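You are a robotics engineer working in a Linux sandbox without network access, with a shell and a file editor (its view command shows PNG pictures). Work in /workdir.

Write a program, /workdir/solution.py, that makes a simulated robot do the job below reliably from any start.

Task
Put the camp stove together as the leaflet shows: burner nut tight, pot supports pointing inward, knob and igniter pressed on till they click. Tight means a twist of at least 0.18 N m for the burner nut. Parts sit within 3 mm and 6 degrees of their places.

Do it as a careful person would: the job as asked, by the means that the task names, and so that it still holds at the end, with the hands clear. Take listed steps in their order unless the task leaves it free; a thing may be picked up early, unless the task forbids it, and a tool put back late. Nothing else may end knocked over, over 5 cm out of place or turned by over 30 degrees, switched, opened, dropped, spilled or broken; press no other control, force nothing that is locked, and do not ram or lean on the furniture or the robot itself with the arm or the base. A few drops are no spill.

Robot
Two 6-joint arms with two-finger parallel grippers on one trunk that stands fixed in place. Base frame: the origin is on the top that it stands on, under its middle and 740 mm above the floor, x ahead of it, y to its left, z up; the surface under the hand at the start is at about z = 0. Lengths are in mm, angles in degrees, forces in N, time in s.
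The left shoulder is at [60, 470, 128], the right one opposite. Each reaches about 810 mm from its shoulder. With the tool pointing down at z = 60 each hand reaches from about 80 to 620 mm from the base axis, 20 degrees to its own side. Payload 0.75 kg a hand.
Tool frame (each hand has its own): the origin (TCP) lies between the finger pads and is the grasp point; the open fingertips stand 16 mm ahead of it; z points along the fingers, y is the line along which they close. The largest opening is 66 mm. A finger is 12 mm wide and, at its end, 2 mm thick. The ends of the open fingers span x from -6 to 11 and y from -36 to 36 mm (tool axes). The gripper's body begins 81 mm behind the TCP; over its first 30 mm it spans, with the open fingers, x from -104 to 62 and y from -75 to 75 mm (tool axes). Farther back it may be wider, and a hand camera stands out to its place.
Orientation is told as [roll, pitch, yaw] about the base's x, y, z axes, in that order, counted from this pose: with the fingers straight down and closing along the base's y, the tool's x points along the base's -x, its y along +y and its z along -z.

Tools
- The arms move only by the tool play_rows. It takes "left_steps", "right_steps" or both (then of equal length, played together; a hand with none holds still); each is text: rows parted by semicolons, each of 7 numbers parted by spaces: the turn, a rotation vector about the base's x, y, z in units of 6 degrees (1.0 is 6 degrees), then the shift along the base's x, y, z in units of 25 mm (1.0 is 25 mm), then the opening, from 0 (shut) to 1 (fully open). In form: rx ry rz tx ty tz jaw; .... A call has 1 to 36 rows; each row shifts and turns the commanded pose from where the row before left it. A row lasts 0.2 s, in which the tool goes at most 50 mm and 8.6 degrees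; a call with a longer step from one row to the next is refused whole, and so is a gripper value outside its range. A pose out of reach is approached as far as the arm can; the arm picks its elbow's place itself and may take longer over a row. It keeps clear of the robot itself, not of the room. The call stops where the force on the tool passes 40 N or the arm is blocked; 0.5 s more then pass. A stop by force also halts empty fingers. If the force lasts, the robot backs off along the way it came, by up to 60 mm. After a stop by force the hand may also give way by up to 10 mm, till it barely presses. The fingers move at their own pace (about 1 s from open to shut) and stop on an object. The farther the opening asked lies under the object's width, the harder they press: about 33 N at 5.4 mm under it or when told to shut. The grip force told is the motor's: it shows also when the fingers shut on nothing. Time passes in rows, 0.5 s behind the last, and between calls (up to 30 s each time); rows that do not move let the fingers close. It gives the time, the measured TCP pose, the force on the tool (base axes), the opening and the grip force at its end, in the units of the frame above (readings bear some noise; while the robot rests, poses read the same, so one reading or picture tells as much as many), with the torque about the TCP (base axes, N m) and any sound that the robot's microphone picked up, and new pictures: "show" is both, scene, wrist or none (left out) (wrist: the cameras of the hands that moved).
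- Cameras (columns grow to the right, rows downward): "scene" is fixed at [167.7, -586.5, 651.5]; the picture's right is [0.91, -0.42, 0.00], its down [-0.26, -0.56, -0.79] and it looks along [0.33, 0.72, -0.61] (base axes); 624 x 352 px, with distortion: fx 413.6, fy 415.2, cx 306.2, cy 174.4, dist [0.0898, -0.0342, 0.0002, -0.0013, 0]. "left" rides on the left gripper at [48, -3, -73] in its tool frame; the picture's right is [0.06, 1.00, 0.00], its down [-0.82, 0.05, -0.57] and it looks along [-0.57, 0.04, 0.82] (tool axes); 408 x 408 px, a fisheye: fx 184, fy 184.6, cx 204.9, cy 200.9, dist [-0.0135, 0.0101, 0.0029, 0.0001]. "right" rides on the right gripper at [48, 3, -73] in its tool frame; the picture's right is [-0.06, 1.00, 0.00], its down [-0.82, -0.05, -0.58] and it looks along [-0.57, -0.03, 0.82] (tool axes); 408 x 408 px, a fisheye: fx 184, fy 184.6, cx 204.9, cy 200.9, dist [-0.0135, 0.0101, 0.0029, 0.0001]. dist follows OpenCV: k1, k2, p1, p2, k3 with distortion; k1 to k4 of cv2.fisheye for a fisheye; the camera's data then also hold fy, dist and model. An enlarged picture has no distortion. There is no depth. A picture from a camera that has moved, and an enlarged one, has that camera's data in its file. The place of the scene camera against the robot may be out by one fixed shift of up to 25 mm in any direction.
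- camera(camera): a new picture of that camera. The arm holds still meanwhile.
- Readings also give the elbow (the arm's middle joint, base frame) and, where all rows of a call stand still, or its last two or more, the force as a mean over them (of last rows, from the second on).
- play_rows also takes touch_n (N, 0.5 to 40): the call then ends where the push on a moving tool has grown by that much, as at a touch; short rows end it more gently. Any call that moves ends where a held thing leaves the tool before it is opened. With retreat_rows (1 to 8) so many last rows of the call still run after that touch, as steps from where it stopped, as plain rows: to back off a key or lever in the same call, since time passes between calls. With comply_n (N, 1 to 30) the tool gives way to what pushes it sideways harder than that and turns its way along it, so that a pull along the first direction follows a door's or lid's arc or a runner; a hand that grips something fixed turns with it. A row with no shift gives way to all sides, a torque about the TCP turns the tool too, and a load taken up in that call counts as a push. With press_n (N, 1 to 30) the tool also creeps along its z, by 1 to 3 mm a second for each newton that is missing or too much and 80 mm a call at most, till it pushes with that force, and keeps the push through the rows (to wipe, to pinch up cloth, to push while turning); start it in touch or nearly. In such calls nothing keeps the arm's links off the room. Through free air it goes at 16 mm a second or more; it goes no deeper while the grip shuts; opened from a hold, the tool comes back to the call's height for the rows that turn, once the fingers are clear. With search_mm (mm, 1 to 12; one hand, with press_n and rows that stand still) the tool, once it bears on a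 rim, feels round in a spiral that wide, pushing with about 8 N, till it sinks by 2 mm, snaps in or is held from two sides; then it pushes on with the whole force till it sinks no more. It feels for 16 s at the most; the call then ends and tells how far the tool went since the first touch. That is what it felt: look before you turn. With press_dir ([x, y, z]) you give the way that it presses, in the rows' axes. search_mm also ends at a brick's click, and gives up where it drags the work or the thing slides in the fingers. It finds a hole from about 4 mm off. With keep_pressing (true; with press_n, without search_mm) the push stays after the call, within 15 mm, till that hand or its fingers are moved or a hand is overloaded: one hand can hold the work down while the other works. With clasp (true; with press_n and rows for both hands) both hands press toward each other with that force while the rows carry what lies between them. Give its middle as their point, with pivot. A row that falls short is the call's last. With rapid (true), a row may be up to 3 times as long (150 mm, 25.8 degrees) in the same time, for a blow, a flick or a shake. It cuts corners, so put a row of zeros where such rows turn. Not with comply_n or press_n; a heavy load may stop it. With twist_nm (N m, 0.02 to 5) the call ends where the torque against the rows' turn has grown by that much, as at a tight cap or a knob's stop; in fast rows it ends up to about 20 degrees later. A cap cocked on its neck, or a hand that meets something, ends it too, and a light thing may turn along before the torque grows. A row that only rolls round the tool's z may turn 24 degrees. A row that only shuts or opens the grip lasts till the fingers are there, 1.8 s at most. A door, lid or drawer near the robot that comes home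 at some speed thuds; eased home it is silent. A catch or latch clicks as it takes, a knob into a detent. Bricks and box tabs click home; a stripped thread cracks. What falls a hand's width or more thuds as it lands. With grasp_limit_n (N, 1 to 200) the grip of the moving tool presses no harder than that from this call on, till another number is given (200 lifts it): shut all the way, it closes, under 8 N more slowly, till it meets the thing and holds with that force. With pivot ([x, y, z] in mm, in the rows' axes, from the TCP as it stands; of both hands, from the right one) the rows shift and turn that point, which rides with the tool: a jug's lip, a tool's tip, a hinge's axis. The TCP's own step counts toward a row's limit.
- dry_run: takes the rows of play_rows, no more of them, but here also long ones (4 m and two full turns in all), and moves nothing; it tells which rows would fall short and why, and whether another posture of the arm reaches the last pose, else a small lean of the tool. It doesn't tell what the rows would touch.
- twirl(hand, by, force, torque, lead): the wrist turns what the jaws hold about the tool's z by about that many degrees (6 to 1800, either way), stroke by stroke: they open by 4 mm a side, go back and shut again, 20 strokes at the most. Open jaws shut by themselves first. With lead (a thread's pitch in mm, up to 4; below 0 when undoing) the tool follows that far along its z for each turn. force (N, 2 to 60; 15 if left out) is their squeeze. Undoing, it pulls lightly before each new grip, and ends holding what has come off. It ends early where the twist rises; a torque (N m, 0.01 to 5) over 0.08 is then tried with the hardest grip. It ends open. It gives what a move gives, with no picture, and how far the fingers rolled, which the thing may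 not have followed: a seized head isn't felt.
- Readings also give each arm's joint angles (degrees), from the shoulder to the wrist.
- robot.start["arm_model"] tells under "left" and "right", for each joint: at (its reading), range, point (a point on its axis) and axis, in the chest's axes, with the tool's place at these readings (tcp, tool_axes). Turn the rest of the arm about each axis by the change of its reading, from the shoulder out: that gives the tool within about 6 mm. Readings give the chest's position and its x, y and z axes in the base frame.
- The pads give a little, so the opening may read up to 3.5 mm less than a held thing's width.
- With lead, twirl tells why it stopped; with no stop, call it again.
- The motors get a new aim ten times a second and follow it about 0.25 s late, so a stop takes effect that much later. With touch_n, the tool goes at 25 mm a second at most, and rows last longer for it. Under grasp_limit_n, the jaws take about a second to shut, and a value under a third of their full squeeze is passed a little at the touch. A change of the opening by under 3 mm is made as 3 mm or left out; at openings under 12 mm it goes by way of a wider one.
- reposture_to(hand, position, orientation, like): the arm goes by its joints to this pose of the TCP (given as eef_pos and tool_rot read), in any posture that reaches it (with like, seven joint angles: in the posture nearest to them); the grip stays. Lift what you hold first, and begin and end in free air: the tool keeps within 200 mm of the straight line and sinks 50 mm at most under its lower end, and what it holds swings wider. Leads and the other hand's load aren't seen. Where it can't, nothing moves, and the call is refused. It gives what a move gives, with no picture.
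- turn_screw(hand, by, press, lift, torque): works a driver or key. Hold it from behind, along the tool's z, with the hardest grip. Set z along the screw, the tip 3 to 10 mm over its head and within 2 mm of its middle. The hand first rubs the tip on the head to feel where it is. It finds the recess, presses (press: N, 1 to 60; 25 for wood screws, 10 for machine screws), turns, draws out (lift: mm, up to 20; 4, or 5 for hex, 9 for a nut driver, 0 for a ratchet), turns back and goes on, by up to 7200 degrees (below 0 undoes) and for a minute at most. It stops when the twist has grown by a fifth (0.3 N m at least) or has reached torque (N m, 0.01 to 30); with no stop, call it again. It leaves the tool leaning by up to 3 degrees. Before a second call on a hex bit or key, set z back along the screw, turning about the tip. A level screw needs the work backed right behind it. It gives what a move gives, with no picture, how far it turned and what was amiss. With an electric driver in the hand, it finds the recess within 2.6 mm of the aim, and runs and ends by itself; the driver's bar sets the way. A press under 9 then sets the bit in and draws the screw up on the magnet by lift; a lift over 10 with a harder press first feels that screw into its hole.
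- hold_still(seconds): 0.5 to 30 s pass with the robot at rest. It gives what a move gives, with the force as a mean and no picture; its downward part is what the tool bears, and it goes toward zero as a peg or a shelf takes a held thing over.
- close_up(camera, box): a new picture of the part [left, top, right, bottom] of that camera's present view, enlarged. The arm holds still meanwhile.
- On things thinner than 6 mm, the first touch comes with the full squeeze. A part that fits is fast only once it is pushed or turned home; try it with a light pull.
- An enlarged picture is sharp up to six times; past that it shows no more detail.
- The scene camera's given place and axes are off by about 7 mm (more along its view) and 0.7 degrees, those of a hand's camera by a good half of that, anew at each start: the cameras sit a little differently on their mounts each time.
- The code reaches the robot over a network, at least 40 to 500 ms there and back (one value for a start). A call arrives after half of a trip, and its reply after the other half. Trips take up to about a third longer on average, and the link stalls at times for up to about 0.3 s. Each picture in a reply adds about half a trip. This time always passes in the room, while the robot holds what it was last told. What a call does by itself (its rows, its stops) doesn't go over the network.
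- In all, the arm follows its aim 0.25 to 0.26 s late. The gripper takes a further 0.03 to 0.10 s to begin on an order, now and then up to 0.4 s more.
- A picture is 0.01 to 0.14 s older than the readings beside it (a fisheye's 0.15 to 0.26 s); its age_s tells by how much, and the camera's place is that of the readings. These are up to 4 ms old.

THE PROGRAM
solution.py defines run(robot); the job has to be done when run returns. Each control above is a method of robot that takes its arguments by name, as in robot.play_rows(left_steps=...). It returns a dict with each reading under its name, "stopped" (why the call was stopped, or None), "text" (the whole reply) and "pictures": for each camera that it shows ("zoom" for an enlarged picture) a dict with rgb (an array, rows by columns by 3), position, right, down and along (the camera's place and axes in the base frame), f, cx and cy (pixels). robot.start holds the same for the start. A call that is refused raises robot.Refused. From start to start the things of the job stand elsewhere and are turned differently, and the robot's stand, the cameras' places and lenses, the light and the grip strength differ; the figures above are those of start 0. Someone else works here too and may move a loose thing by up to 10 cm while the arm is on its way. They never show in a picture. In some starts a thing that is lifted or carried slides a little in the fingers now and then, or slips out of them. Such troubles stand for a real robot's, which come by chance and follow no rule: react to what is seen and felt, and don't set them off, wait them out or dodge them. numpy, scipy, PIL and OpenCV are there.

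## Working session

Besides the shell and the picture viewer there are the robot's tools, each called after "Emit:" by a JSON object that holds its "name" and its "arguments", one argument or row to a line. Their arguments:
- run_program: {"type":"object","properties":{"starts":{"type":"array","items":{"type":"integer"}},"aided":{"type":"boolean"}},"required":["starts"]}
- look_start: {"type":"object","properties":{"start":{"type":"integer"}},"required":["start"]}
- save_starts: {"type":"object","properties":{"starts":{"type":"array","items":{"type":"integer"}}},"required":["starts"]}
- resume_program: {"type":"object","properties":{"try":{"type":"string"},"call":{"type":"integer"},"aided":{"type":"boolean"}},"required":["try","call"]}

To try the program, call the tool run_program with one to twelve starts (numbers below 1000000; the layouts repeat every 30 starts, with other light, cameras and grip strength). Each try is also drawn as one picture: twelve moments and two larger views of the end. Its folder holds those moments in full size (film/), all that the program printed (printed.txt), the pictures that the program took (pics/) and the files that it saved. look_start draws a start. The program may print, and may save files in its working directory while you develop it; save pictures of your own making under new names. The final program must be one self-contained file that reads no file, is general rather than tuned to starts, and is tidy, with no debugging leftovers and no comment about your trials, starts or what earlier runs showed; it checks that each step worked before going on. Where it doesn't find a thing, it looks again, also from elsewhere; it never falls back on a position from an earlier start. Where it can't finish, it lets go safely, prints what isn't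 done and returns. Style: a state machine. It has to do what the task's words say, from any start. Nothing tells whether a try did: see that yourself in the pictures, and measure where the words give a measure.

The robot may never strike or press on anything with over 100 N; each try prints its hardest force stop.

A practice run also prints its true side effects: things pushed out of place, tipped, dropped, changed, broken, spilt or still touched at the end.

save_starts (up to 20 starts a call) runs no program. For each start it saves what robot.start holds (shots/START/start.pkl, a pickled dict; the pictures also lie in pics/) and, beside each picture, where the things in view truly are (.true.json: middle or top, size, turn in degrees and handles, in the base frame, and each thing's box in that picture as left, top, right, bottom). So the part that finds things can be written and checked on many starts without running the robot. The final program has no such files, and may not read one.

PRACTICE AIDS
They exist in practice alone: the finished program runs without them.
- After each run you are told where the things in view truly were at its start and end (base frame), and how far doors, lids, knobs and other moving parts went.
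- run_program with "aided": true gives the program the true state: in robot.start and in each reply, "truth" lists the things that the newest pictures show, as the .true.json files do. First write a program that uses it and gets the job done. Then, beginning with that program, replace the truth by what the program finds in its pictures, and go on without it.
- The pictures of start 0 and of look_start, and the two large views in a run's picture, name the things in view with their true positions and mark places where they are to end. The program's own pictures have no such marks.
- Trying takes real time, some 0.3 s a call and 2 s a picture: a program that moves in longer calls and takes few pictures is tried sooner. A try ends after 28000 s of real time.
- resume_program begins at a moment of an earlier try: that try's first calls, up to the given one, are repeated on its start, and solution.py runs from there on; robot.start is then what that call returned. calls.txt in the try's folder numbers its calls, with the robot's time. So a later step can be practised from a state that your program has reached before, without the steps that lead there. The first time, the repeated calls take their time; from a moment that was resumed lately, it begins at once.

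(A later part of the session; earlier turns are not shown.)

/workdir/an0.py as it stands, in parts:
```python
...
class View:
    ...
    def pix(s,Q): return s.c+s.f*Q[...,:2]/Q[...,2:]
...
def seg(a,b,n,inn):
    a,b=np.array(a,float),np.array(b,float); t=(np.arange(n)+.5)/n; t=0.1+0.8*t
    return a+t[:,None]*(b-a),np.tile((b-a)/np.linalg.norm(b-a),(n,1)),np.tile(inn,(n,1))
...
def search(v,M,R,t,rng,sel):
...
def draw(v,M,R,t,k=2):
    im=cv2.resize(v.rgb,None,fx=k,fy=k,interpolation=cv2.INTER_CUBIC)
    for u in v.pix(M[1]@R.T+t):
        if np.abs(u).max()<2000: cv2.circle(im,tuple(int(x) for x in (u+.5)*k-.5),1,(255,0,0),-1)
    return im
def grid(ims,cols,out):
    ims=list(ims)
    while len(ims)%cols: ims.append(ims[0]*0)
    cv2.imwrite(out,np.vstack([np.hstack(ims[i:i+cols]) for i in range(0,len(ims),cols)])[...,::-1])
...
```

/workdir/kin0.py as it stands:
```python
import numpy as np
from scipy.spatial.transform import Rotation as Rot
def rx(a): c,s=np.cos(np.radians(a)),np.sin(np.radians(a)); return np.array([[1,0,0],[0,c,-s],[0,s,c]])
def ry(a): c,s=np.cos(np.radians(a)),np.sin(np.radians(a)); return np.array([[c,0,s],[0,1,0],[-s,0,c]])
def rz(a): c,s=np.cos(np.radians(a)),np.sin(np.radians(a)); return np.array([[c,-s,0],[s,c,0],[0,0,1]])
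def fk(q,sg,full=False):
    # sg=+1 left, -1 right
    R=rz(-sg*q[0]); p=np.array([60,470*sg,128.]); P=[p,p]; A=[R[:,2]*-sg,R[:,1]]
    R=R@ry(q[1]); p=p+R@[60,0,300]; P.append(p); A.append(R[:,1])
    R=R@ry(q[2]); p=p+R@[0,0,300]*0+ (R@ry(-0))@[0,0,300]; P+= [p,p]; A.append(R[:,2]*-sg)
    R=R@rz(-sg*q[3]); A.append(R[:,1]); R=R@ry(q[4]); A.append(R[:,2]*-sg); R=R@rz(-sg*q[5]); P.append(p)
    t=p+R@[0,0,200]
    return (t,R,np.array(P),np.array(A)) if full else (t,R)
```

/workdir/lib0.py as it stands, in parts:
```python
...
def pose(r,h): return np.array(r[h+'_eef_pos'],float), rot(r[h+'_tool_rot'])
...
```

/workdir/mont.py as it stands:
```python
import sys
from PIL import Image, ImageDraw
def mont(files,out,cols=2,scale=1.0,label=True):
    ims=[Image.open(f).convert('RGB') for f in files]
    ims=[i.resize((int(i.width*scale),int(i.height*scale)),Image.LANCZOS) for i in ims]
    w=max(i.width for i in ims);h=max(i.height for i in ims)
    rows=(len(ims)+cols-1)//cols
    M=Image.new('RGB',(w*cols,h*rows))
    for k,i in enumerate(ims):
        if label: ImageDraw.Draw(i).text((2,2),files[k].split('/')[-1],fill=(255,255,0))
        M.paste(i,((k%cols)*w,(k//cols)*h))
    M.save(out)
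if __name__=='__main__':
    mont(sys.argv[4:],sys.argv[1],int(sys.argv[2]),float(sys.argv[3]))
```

```bash
cd /workdir; cat >> an3.py <<'EOF'
    if k[0]=='004_start11' or k==('004_start9','left'):
        pm0=np.median([o['pm'] for o in O],0)
        for o,ee in zip(O,e): print('     ',np.round(o['q']).astype(int),(o['pm']-pm0).round(1),ee.round(1))
EOF
python3 an3.py | sed -n '2,22p;25,64p'
```

```text
('004_start9', 'left') off [ 0.9   0.68  1.03 -3.05  0.65  3.24] mount [ 1.94 -2.13  4.68  0.21  0.16 -0.03] 
    flex [-0.02 -0.45  0.14  0.59 -0.02] play [-0.16 -0.16 -0.02] rms [0.42 0.56 1.06 0.18 0.11 0.07] max [1.3  2.27 4.12 0.45 0.21 0.14]
      [ 61  49  14   1 118   4] [ 0.  -0.  -1.1] [ 0.5 -0.3 -0.1  0.2  0.  -0. ]
      [61 39 46  1 96  4] [-0.1 -0.   0.4] [-0.2  0.2 -0.2  0.   0.1  0. ]
      [61 39 55  1 88  4] [-0.1 -0.4  0.2] [-0.4  0.1 -0.3  0.1  0.1 -0. ]
      [61 38 54  0 89 49] [ 0.1 -0.6 -0. ] [ 0.1  0.2 -0.2  0.  -0.   0. ]
      [61 38 54 -1 90 94] [ 0.8 -0.8 -0.1] [-0.5  0.2 -0.9 -0.2  0.2  0. ]
      [ 62  38  53  -1  91 144] [ 1.4 -0.6 -0. ] [ 0.1 -0.  -1.  -0.3 -0.1  0.1]
      [62 24 76  0 81 74] [ 0.2 -0.4  0.1] [-0.3 -0.2 -0.1  0.2  0.   0. ]
      [ 61  38  52   1  91 -41] [-0.1  0.8  0. ] [0.1 0.  0.1 0.1 0.  0. ]
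      [ 61  39  50   1  93 -86] [0.3 1.  0.1] [-0.   0.5 -0.1  0.2  0.1  0. ]
      [  61   40   50    0   93 -136] [ 1.3  0.7 -0.1] [-0.1 -0.1 -0.   0.   0.   0. ]
      [ 61  26  73   1  84 -66] [ 0.2  1.  -0.2] [ 0.1 -0.  -0.   0.2  0.2  0.1]
      [61 12 97  1 53  3] [-0.1 -0.1  0.2] [ 0.  -0.2  0.7 -0.1 -0.1  0.1]
      [ 62  -3 123  -1  21   5] [ 0.2 -0.1  0.6] [ 0.1 -0.1 -0.1  0.2 -0.2  0.1]
      [ 61  56  16   1 122   4] [-0.1  0.  -1.4] [ 1.3 -2.3  4.1 -0.5 -0.2 -0.1]
      [ 73  34  60 -20  86  16] [-0.1  0.2 -0. ] [ 0.2 -0.1  0.5  0.1  0.  -0. ]
      [49 31 62 22 84 -8] [-0.4  0.1  0.3] [ 0.4  0.1  0.2 -0.1 -0.1  0.1]
      [ 57  48  18   9 124   5] [ 0.1  0.  -1.3] [-0.   0.2  1.2  0.1  0.  -0.1]
      [ 56   2 118  12  48 -10] [-0.2  0.2  0.3] [-0.5 -0.3 -0.  -0.1  0.1  0.1]
      [ 56   2 118  12  48 -10] [-0.2  0.2  0.4] [-0.5 -0.2  0.  -0.1  0.1  0.1]
('004_start11', 'left') off [ 1.45 -3.42  2.1  -0.79 -3.36 -0.09] mount [ 0.25  0.48  9.45 -0.23 -0.23 -0.16] 
    flex [ 0.22 -0.02  2.05  0.44  0.02] play [-0.05  0.08  0.11] rms [0.89 1.43 1.63 0.46 0.24 0.05] max [2.22 4.45 5.11 1.01 0.48 0.11]
      [59 38 48  1 96  2] [-0.7 -0.2 -0.5] [ 2.2 -4.5  5.1 -0.3 -0.3  0. ]
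      [59 38 56  1 87  2] [-0.3 -0.2  0.3] [-0.6  0.  -0.4  0.5  0.1 -0. ]
      [59 38 55  0 88 47] [-0.3 -0.8  0.3] [-0.1 -0.2 -0.3  0.4  0.2 -0. ]
      [60 38 54 -1 89 92] [ 0.3 -0.9 -0.1] [ 0.2 -0.7 -0.5  0.1  0.5 -0. ]
      [ 60  38  53  -1  90 142] [ 1.2 -0.6  0. ] [ 0.2 -0.2  0.1 -0.   0.3 -0. ]
      [60 24 76  0 81 72] [ 0.2 -0.8 -0.1] [ 0.2  1.5 -0.3  0.3  0.2 -0.1]
      [ 59  38  52   1  91 -43] [ 0.   0.4 -0.1] [-0.5  0.   0.1  0.5  0.1  0. ]
      [ 59  39  51   1  92 -88] [1.  0.7 0. ] [-0.  -0.3  0.3  0.3  0.  -0. ]
      [  59   39   50    0   92 -138] [1.3 0.3 0. ] [ 0.  -0.1  0.5  0.1  0.1 -0. ]
      [ 59  25  73   1  84 -69] [ 0.2  0.8 -0.3] [ 0.4  1.5  0.5  0.  -0.  -0. ]
      [59 12 97  2 53  0] [-0.6 -0.1 -0. ] [-0.2  0.3  0.1 -0.2  0.3 -0.1]
      [ 58  -3 123   6  22  -4] [0.2 0.1 0.6] [ 1.5  0.  -0.4 -0.4  0.3 -0.1]
      [ 71  33  63 -20  84  14] [-0.5 -0.2 -0.6] [ 1.3 -2.7  3.7 -1.   0.4 -0.1]
      [ 47  32  62  22  86 -11] [-0.1  0.1 -0.1] [-1.7 -0.1 -1.2  0.9 -0.  -0. ]
      [ 52   2 118  13  48 -14] [-0.1  0.3  0.1] [ 0.   0.1 -0.  -0.4 -0.2 -0. ]
      [ 52   2 118  13  48 -14] [-0.   0.2  0.1] [-0.   0.1 -0.1 -0.3 -0.1 -0.1]
('004_start11', 'right') off [ 0.82 -0.56 -3.2   0.85 -4.33  0.15] mount [ 2.53  1.86  0.48 -0.33  0.07  0.05] 
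    flex [-0.1   1.58 -0.55 -2.27 -0.07] play [ 0.41  0.42 -0.16] rms [0.69 1.28 3.55 0.69 0.22 0.14] max [ 1.15  3.18 13.27  1.94  0.64  0.44]
      [ 59  48  14   1 118   2] [ 0.1 -0.1  1.1] [-0.5 -1.2 -4.7 -1.   0.3  0. ]
      [59 39 47  1 97  2] [ 0.2  0.1 -0. ] [ 1.2  1.7  1.  -0.1 -0.2  0. ]
      [59 38 55  1 88  2] [ 0.1 -0.1  0.1] [ 0.4  0.2  0.3 -0.3 -0.2  0. ]
      [ 59  38  53   1  90 -43] [ 0.2 -0.1  0.1] [-0.4  0.3  0.8 -0.2  0.   0.1]
      [ 59  39  51   1  92 -88] [ 0.2  0.4 -0.1] [-0.2  1.7  1.7  0.1 -0.   0.1]
      [  60   39   50    0   93 -138] [-0.4  0.7 -0.1] [ 0.3 -0.5  2.  -0.3 -0.1  0.1]
      [ 59  25  74   1  84 -69] [-0.1  0.3  0.1] [-0.   0.2 -0.3  0.2 -0.   0.1]
      [59 36 55  0 88 46] [-0.3  0.   0. ] [-0.4  0.5 -0.1 -0.1  0.1 -0. ]
      [60 37 54 -1 89 92] [0.  0.3 0.1] [ 0.5  0.7  0.3  0.1 -0.1 -0. ]
      [ 60  38  53  -1  90 142] [-0.4  0.1  0. ] [ 0.   0.2  1.3  0.1 -0.1  0. ]
      [60 24 75  0 82 73] [-0.2 -0.1 -0.1] [ 0.8 -1.4 -0.9 -0.3 -0.1 -0. ]
      [59 12 97  2 53  0] [-0.2 -0.3 -0.1] [ 0.  -1.6 -3.   0.5 -0.2  0.1]
      [ 58  -4 123   5  22  -4] [-0.  -0.1 -0.1] [ 0.7 -2.2 -2.5  0.8 -0.3  0.2]
      [ 59  57  14   1 124   2] [-0.4  0.2  1.1] [ -1.1  -3.2 -13.3  -1.9   0.6   0. ]
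      [ 47  33  61  22  86 -11] [ 0.1  0.5 -0. ] [-1.   0.9 -0.3 -0.4  0.1 -0.2]
      [ 72  31  63 -20  84  14] [ 0. -0.  0.] [-0.9  0.8 -1.2  0.4  0.1  0.4]
      [ 65   2 118  -9  47  14] [ 0.  -0.2 -0.2] [ 1.  -0.4  0.2  1.1 -0.1 -0. ]
      [ 65   2 118  -9  47  14] [-0.  -0.3 -0.2] [ 0.9 -0.6  0.3  1.1 -0.1 -0. ]
('004_start6', 'left') off [ 1.76  0.26  0.09 -3.53 -0.74 -1.85] mount [-0.16 -0.39 -4.04 -0.58  0.07  0.24] 
    flex [ 0.02 -0.15  0.19  0.42  0.01] play [ 0.03  0.05 -0.23] rms [0.61 0.45 0.32 0.18 0.17 0.13] max [1.93 1.2  0.76 0.46 0.49 0.29]
```

```bash
cd /workdir
cat > an4.py <<'EOF'
from an0 import *
ims=[];C={}
for run in ('004_start9','004_start11','004_start6'):
    L=pickle.load(open(f'runs/{run}/log.pkl','rb'))
    for e in L['log']:
        if e['kind']=='zoom' and e['tag']=='fingers' and e['r'][e['h']+'_width']>20:
            h=e['h'];v=View(e['pic']); pt,Rt=pose(L['start'],h); v0=View(L['start']['pictures'][h])
            Rm=Rt.T@v0.R; pm=Rt.T@(v0.p-pt)
            C.setdefault((run,h),[]).append(dict(v=v,w=e['r'][h+'_width'],Rm=Rm,pm=pm))
            print(run,h,pm,Rm.ravel().round(4))
g=dict(ax=6,bx=-6,bz=16,th=2,cx=-6,cy=0,ux=9,uy=14,ay=0)
def fmodel(g,w):
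    E=[]
    for s in (1,-1):
        A=[g['ax'],s*(w/2+g['ay']),16];B=[g['bx'],s*(w/2+g['ay']),g['bz']];Cc=[g['cx'],s*(w/2+g['cy']),-4];T=[g['ax'],s*(w/2+g['th']),16];U=[g['ux'],s*(w/2+g['uy']),-4]
        E+=[seg(A,B,10,[0,s,0]),seg(B,Cc,10,[0,s,0]),seg(A,T,2,[0,0,-1]),seg(T,U,10,[0,0,-1])]
    return np.array(['dark']*64),*[np.concatenate([e[i] for e in E]) for i in range(3)]
for k,O in C.items():
    o=O[0]; v=o['v']; gs=np.arange(-9,9.1,1); Dd=np.stack(np.meshgrid(gs,gs,gs),-1).reshape(-1,3)
    M=fmodel(g,o['w']); sc=0
    for sgn in (1,-1):
        u=np.clip(np.rint(v.pix((M[1]+sgn*.7*M[3]-o['pm']-Dd[:,None])@o['Rm'])).astype(int),0,407); sc=sc+sgn*v.ch['dark'][u[...,1],u[...,0]].sum(1)
    for o in O: o['d']=Dd[sc.argmax()].astype(float)
keys=list(g)
for rng in (14,10,6,4,3,3):
    S=[]
    for i,(k,O) in enumerate(C.items()):
        for o in O:
            R=o['Rm'].T; ok,X,n=search(o['v'],fmodel(g,o['w']),R,-R@(o['pm']+o['d']),rng,np.ones(64,bool)); S.append((i,o,ok,X,n))
    def res(x):
        gg=dict(zip(keys,x[:9])); r=[]
        for i,o,ok,X,n in S:
            y=x[9+6*i:15+6*i]; Rm=o['Rm']@Rot.from_rotvec(np.radians(y[3:])).as_matrix()
            r.append(((o['v'].pix((fmodel(gg,o['w'])[1][ok]-o['pm']-y[:3])@Rm)-X[ok])*n[ok]).sum(1))
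        return np.r_[np.concatenate(r),(x[9:].reshape(-1,6)/[10,10,10,1,1,1]).ravel(),(gg['ax']+gg['bx'])*3]
    x=least_squares(res,np.r_[[g[k] for k in keys],np.concatenate([np.r_[O[0]['d'],0,0,0] for O in C.values()])],loss='cauchy',f_scale=rng/6).x
    g=dict(zip(keys,x[:9]))
    for i,O in enumerate(C.values()):
        for o in O: o['d']=x[9+6*i:12+6*i]
print({k:round(float(v),2) for k,v in g.items()},np.median(abs(res(x)))); print(x[9:].reshape(-1,6))
for O in list(C.values())[:2]:
    for o in O: R=o['Rm'].T; ims.append(draw(o['v'],fmodel(g,o['w']),R,-R@(o['pm']+o['d']),1))
grid(ims,4,'t/a.png')
EOF
python3 an4.py | tail -9
```

```text
004_start6 right [ 47.76   2.84 -73.45] [-0.06 -0.82 -0.57  1.   -0.05 -0.03  0.   -0.58  0.82]
004_start6 right [ 47.76   2.84 -73.45] [-0.06 -0.82 -0.57  1.   -0.05 -0.03  0.   -0.58  0.82]
{'ax': 4.97, 'bx': -4.96, 'bz': 15.95, 'th': 1.38, 'cx': -11.99, 'cy': 1.87, 'ux': 8.76, 'uy': 10.79, 'ay': -0.07} 0.11638960705016713
[[ -2.05  -1.86   5.31  -0.01   0.1   -0.08]
 [ -4.73   4.49  -0.19  -0.19   0.03   0.21]
 [ -2.75   0.89   2.9   -0.    -0.03  -0.53]
 [ -0.05   1.74   2.06   0.17  -0.09  -0.01]
 [ -4.78  -0.8   -5.32  -0.28   0.06   0.16]
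 [-10.57   1.9   10.28   0.08  -0.02   0.55]]
```

View /workdir/t/a.png

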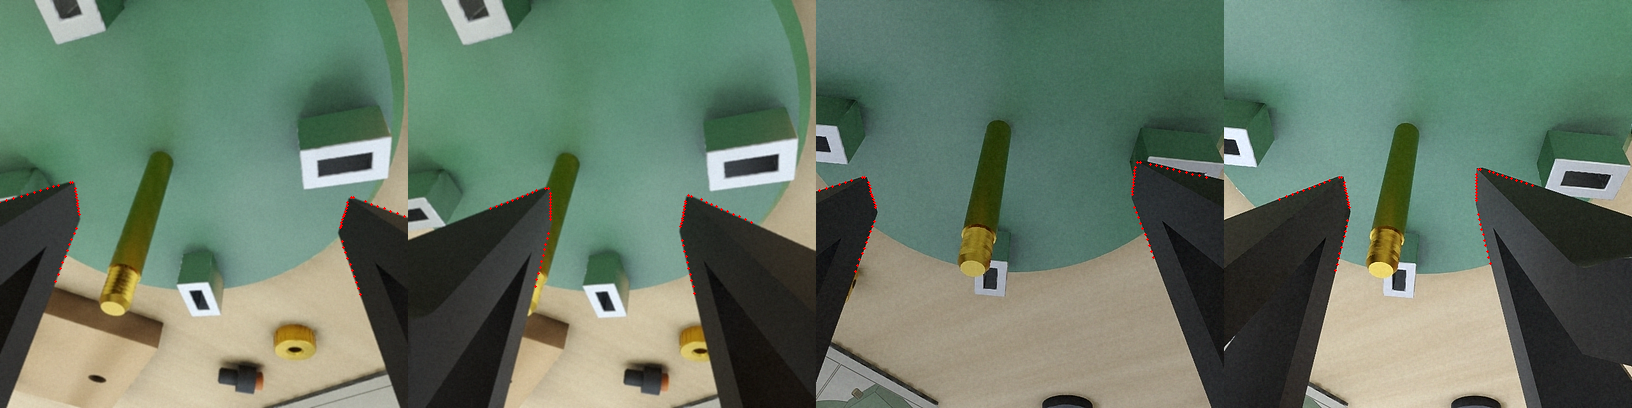

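```bash
cd /workdir
cat > lib1.py <<'EOF'
import numpy as np, pickle
from scipy.spatial.transform import Rotation as Rot
np.set_printoptions(precision=2, suppress=True, linewidth=160)
def rx(a): c,s=np.cos(np.radians(a)),np.sin(np.radians(a)); return np.array([[1,0,0],[0,c,-s],[0,s,c]])
def ry(a): c,s=np.cos(np.radians(a)),np.sin(np.radians(a)); return np.array([[c,0,s],[0,1,0],[-s,0,c]])
def rz(a): c,s=np.cos(np.radians(a)),np.sin(np.radians(a)); return np.array([[c,-s,0],[s,c,0],[0,0,1]])
def tool(yaw,tilt=0): return rz(yaw)@ry(180-tilt)
def fk(q,S):
    R=rz(q[0])@ry(q[1]); p=S+R@[60,0,300]; R=R@ry(q[2]); p=p+R@[0,0,300]; R=R@rz(q[3])@ry(q[4])@rz(q[5]); return p+200*R[:,2],R
def ik(p,R,S):
    w=p-200*R[:,2]-S; r=np.hypot(w[0],w[1]); L1=np.hypot(60,300); ph=np.arctan2(60,300)
    b=np.arccos(np.clip((w@w-L1**2-9e4)/(600*L1),-1,1)); q=np.degrees([np.arctan2(w[1],w[0]),np.arctan2(r,w[2])-np.arctan2(300*np.sin(b),L1+300*np.cos(b))-ph,b+ph])
    M=(rz(q[0])@ry(q[1]+q[2])).T@R
    return np.r_[q,np.degrees([np.arctan2(M[1,2],M[0,2]),np.arccos(np.clip(M[2,2],-1,1)),np.arctan2(M[2,1],-M[2,0])])]
def pose(r,h): return np.array(r[h+'_eef_pos'],float), Rot.from_euler('xyz',r[h+'_tool_rot'],degrees=True).as_matrix()@ry(180)
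def tr(r,name): return [t for t in r['truth'] if t['name']==name]
LOG=[]
def save(robot): pickle.dump(dict(start=robot.start,log=LOG),open('log.pkl','wb'))
class A:
    def __init__(s,robot,h):
        s.robot=robot;s.h=h;s.r=robot.start;s.S=np.array([60,470 if h=='left' else -470,128.]);p,R=pose(s.r,h);s.jaw=1;s.qc=s.q()
        c=s.r['pictures'][h]; Rc=np.array([c['right'],c['down'],c['along']]).T
        s.Rm=R.T@Rc; s.pm=R.T@(np.array(c['position'])-p)
    def q(s): return ik(*pose(s.r,s.h),s.S)
    def play(s,Q,jaw=None,**k):
        if jaw is not None: s.jaw=jaw
        rows=[];p,R=fk(s.qc,s.S)
        for q in Q:
            p1,R1=fk(q,s.S); rows.append(' '.join('%.4f'%v for v in np.r_[np.degrees(Rot.from_matrix(R1@R.T).as_rotvec())/6,(p1-p)/25,s.jaw])); p,R=p1,R1
        for i in range(0,len(rows),36): s.r=s.robot.play_rows(**{s.h+'_steps':';'.join(rows[i:i+36])},**k)
        s.qc=np.array(Q[-1]); LOG.append(dict(kind='move',h=s.h,qc=s.qc,q=s.q(),r=s.r))
        if s.r['stopped'] or 'short' in s.r['text']: print('!!',s.r['stopped'],[l for l in s.r['text'].split('\n') if 'short' in l])
    def go(s,p,R,jaw=None,hold=2,**k):
        q=ik(np.array(p,float),R,s.S); d=q-s.qc; n=int(np.ceil(max(np.abs(d[:5]).sum()/6+abs(d[5])/7.5,1)))
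        s.play([s.qc+d*(i+1)/n for i in range(n)]+[q]*hold,jaw,**k)
    def zoom(s,pt,rad,tag=''):
        p,R=pose(s.r,s.h); Rc=R@s.Rm; pc=p+R@s.pm
        v=Rc.T@(np.array(pt,float)-pc); d=np.linalg.norm(v); th=np.arccos(v[2]/d); n=v[:2]/np.linalg.norm(v[:2])
        u=np.array([204.9,200.9])+184*th*n; w=184*np.arctan(rad/d)
        box=[int(max(0,u[0]-w)),int(max(0,u[1]-w)),int(min(408,u[0]+w)),int(min(408,u[1]+w))]
        c=s.robot.close_up(camera=s.h,box=box)
        LOG.append(dict(kind='zoom',h=s.h,r=s.r,pic=c['pictures']['zoom'],truth=c.get('truth'),tag=tag,box=box)); return c
    def pic(s,tag=''):
        c=s.robot.camera(camera=s.h)
        LOG.append(dict(kind='pic',h=s.h,r=s.r,pic=c['pictures'][s.h],truth=c.get('truth'),tag=tag)); return c
EOF
cat lib1.py > solution.py; cat >> solution.py <<'EOF'
def run(robot):
    L,R=A(robot,'left'),A(robot,'right')
    rng=np.random.default_rng(1)
    L.go([300,300,230],tool(-30)); R.go([300,-300,230],tool(30))
    for arm,p in ((L,[300,50,160]),(R,[300,-230,170])):
        arm.go(p,tool(-40 if arm is L else 40)); q0=arm.qc.copy()
        for k in range(40):
            q=arm.qc+rng.normal(0,1,6)*rng.choice([.3,.8,1.5])-0.3*(arm.qc-q0)
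            arm.play([q,q]); LOG[-1]['tag']='walk'
        for k in range(12):
            q=q0+rng.normal(0,1,6)
            amp=np.array([.5,1,1,1,1,1])
            arm.play([q]+[q+amp*a for a in (1,1,-.85,-.85,.7,.7,-.55,-.55,.4,.4,-.25,-.25,0)]); LOG[-1]['tag']='dither'
        arm.go([300,300 if arm is L else -300,230],tool(-30 if arm is L else 30))
    for t in robot.start['truth']:
        if t['name'] in('leaflet','camp stove base','slotted wooden block'): continue
        c=np.array(t['centre']); arm=L if c[1]>0 else R; az=np.degrees(np.arctan2(*(c-arm.S)[1::-1]))
        if t['name']=='pot support':
            for yaw in (t['yaw'],):
                yaw=(yaw-az+180)%360-180+az
                arm.go(c*[1,1,0]+[0,0,135],tool(yaw)); arm.zoom(c,50,t['name'])
                arm.go(c*[1,1,0]+[0,0,135]-rz(az-30)@[60,0,0],tool(az-30)); arm.zoom(c,50,t['name'])
        else:
            arm.go(c*[1,1,0]+[0,0,120]-rz(az)@[40,0,0],tool(az)); arm.zoom(c,t['size'][0]*.5+25,t['name'])
    save(robot)
EOF
```

```text
(no output)
```

Emit:
{"name": "run_program", "arguments": {
  "starts": [10,11],
  "aided": true
}}

```text
start 10: the program ran to its end; ended at 279 s after 140 calls; force stops 0; side effects: none; picture: runs/005_start10/film.png
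truly, at the start (base frame, mm): camp stove base middle [278.0, -55.0, 43.0], turned -93.0 degrees; brass air collar middle [210.0, 123.0, 9.0], turned 30.0 degrees; wind guard middle [267.0, 248.0, 7.0], turned -18.0 degrees; copper burner head middle [393.0, 109.0, 12.0], turned -79.0 degrees; flame disc middle [173.0, 313.0, 5.0], turned 63.0 degrees; pot support middle [146.0, -297.0, 43.0], turned 109.0 degrees; pot support middle [167.0, -361.0, 43.0], turned -71.0 degrees; pot support middle [207.0, -276.0, 43.0], turned 109.0 degrees; pot support middle [229.0, -340.0, 43.0], turned -71.0 degrees; burner nut middle [447.0, 150.0, 6.0], turned -29.0 degrees; red gas knob middle [140.0, 98.0, 10.0], turned 38.0 degrees; push igniter middle [367.0, -282.0, 10.0], turned -135.0 degrees; slotted wooden block middle [218.0, -308.0, 10.0], turned -71.0 degrees; leaflet middle [610.0, -115.0, 133.0], turned -86.0 degrees
truly, at the end (base frame, mm): camp stove base middle [194.0, -21.0, 43.0], turned -98.0 degrees; brass air collar middle [210.0, 123.0, 9.0], turned 30.0 degrees; wind guard middle [267.0, 248.0, 7.0], turned -18.0 degrees; copper burner head middle [393.0, 109.0, 12.0], turned -79.0 degrees; flame disc middle [173.0, 313.0, 5.0], turned 63.0 degrees; pot support middle [146.0, -297.0, 43.0], turned 109.0 degrees; pot support middle [167.0, -361.0, 43.0], turned -71.0 degrees; pot support middle [207.0, -276.0, 43.0], turned 109.0 degrees; pot support middle [229.0, -340.0, 43.0], turned -71.0 degrees; burner nut middle [447.0, 150.0, 6.0], turned -29.0 degrees; red gas knob middle [140.0, 98.0, 10.0], turned 38.0 degrees; push igniter middle [367.0, -282.0, 10.0], turned -135.0 degrees; slotted wooden block middle [218.0, -308.0, 10.0], turned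 -71.0 degrees; leaflet middle [610.0, -115.0, 133.0], turned -86.0 degrees; spare gas cartridge middle [650.0, -570.0, 51.0], turned -69.0 degrees

start 11: the program ran to its end; ended at 248 s after 140 calls; force stops 0; side effects: none; picture: runs/005_start11/film.png
truly, at the start (base frame, mm): camp stove base middle [307.0, 0.0, 43.0], turned -90.0 degrees; brass air collar middle [236.0, 179.0, 9.0], turned -125.0 degrees; wind guard middle [462.0, 295.0, 7.0], turned 63.0 degrees; copper burner head middle [261.0, 292.0, 12.0], turned 34.0 degrees; flame disc middle [346.0, 172.0, 5.0], turned 48.0 degrees; pot support middle [263.0, -220.0, 43.0], turned 72.0 degrees; pot support middle [242.0, -284.0, 43.0], turned -108.0 degrees; pot support middle [325.0, -240.0, 43.0], turned 72.0 degrees; pot support middle [304.0, -304.0, 43.0], turned -108.0 degrees; burner nut middle [410.0, 120.0, 6.0], turned -40.0 degrees; red gas knob middle [453.0, 51.0, 10.0], turned 102.0 degrees; push igniter middle [290.0, -129.0, 10.0], turned 138.0 degrees; slotted wooden block middle [314.0, -272.0, 10.0], turned -108.0 degrees; leaflet middle [591.0, -16.0, 133.0], turned -91.0 degrees
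truly, at the end (base frame, mm): camp stove base middle [307.0, 0.0, 43.0], turned -90.0 degrees; brass air collar middle [236.0, 179.0, 9.0], turned -125.0 degrees; wind guard middle [462.0, 295.0, 7.0], turned 63.0 degrees; copper burner head middle [261.0, 292.0, 12.0], turned 34.0 degrees; flame disc middle [346.0, 172.0, 5.0], turned 48.0 degrees; pot support middle [263.0, -220.0, 43.0], turned 72.0 degrees; pot support middle [242.0, -284.0, 43.0], turned -108.0 degrees; pot support middle [325.0, -240.0, 43.0], turned 72.0 degrees; pot support middle [304.0, -304.0, 43.0], turned -108.0 degrees; burner nut middle [410.0, 120.0, 6.0], turned -40.0 degrees; red gas knob middle [453.0, 51.0, 10.0], turned 102.0 degrees; push igniter middle [290.0, -129.0, 10.0], turned 138.0 degrees; slotted wooden block middle [314.0, -272.0, 10.0], turned -108.0 degrees; leaflet middle [591.0, -16.0, 133.0], turned -91.0 degrees
```

```bash
cd /workdir; cat > an5.py <<'EOF'
from lib1 import *
import glob
for run in sorted(glob.glob('runs/005*')):
  L=pickle.load(open(run+'/log.pkl','rb'))['log']
  for h in ('left','right'):
    M=[e for e in L if e['kind']=='move' and e['h']==h]
    W=[(e['qc']-e['q'],e['q']-m['q']) for m,e in zip(M,M[1:]) if e.get('tag')=='walk']
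    lag=np.array([w[0] for w in W]); dq=np.array([w[1] for w in W])
    print(run,h)
    for j in range(6):
        up=dq[:,j]>.15; dn=dq[:,j]<-.15
        print('  j',j,'up %.2f %.2f'%(lag[up,j].mean(),lag[up,j].std()),'down %.2f %.2f'%(lag[dn,j].mean(),lag[dn,j].std()),up.sum(),dn.sum(),'range %.2f %.2f'%(lag[:,j].min(),lag[:,j].max()))
    D=[e for e in M if e.get('tag')=='dither']; S=np.array([60,470 if h=='left' else -470,128.])
    lag=np.array([e['qc']-e['q'] for e in D]); dp=np.array([fk(e['qc'],S)[0]-fk(e['q'],S)[0] for e in D])
    print('  dither',lag.mean(0),lag.std(0),dp.mean(0),dp.std(0))
EOF
python3 an5.py; python3 mont.py t/a.png 5 0.95 runs/005_start10/pics/*zoom.png
```

```text
runs/005_start10 left
  j 0 up -0.26 0.08 down -0.44 0.07 14 17 range -0.57 -0.10
  j 1 up 0.61 0.29 down -0.79 0.11 5 4 range -0.93 1.00
  j 2 up -0.15 0.20 down -0.56 0.33 10 10 range -1.06 0.16
  j 3 up 0.80 0.13 down 0.58 0.13 14 14 range 0.36 1.07
  j 4 up 0.14 0.21 down -0.17 0.25 15 11 range -0.71 0.49
  j 5 up -0.32 0.12 down -0.56 0.11 17 15 range -0.72 -0.13
  dither [-0.33 -0.05 -0.25  0.76 -0.06 -0.37] [0.06 0.1  0.21 0.13 0.24 0.12] [ 0.45 -1.02  1.72] [0.62 0.53 1.38]
runs/005_start10 right
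  j 0 up 0.48 0.10 down 0.12 0.14 16 15 range -0.15 0.60
  j 1 up 0.50 0.12 down -0.81 0.20 13 8 range -1.23 0.64
  j 2 up 0.43 0.18 down -0.35 0.33 12 12 range -0.94 0.62
  j 3 up -0.44 0.16 down -0.73 0.15 12 13 range -1.02 -0.11
  j 4 up -0.12 0.16 down -0.36 0.20 12 16 range -0.69 0.14
  j 5 up 0.48 0.21 down 0.35 0.17 15 13 range -0.05 0.82
  dither [ 0.21 -0.08 -0.05 -0.41 -0.09  0.45] [0.09 0.09 0.09 0.1  0.14 0.18] [0.41 0.21 0.76] [0.46 0.59 0.65]
runs/005_start11 left
  j 0 up -0.21 0.10 down -0.31 0.10 13 16 range -0.49 -0.02
  j 1 up 0.25 0.53 down -1.05 0.12 8 5 range -1.21 0.83
  j 2 up -0.14 0.25 down -0.57 0.19 8 13 range -0.87 0.26
  j 3 up 0.67 0.13 down 0.49 0.10 17 16 range 0.36 0.92
  j 4 up 0.22 0.21 down -0.12 0.28 18 11 range -0.63 0.72
  j 5 up -0.09 0.11 down -0.30 0.13 13 16 range -0.54 0.05
  dither [-0.25 -0.29 -0.29  0.59  0.05 -0.09] [0.07 0.11 0.16 0.09 0.18 0.1 ] [ 0.32 -0.71  3.92] [0.54 0.56 0.98]
runs/005_start11 right
  j 0 up 0.69 0.07 down 0.41 0.12 15 18 range 0.23 0.80
  j 1 up 0.84 0.11 down -0.32 0.15 13 7 range -0.57 1.02
  j 2 up 0.40 0.13 down -0.23 0.20 12 13 range -0.45 0.71
  j 3 up -0.79 0.16 down -1.10 0.14 14 17 range -1.31 -0.44
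  j 4 up -0.57 0.13 down -0.82 0.13 13 13 range -1.18 -0.30
  j 5 up 0.75 0.17 down 0.59 0.18 14 16 range 0.21 1.07
  dither [ 0.6   0.27  0.06 -0.91 -0.63  0.75] [0.07 0.14 0.11 0.07 0.1  0.14] [ 1.21  1.81 -1.91] [0.45 0.61 0.91]
```

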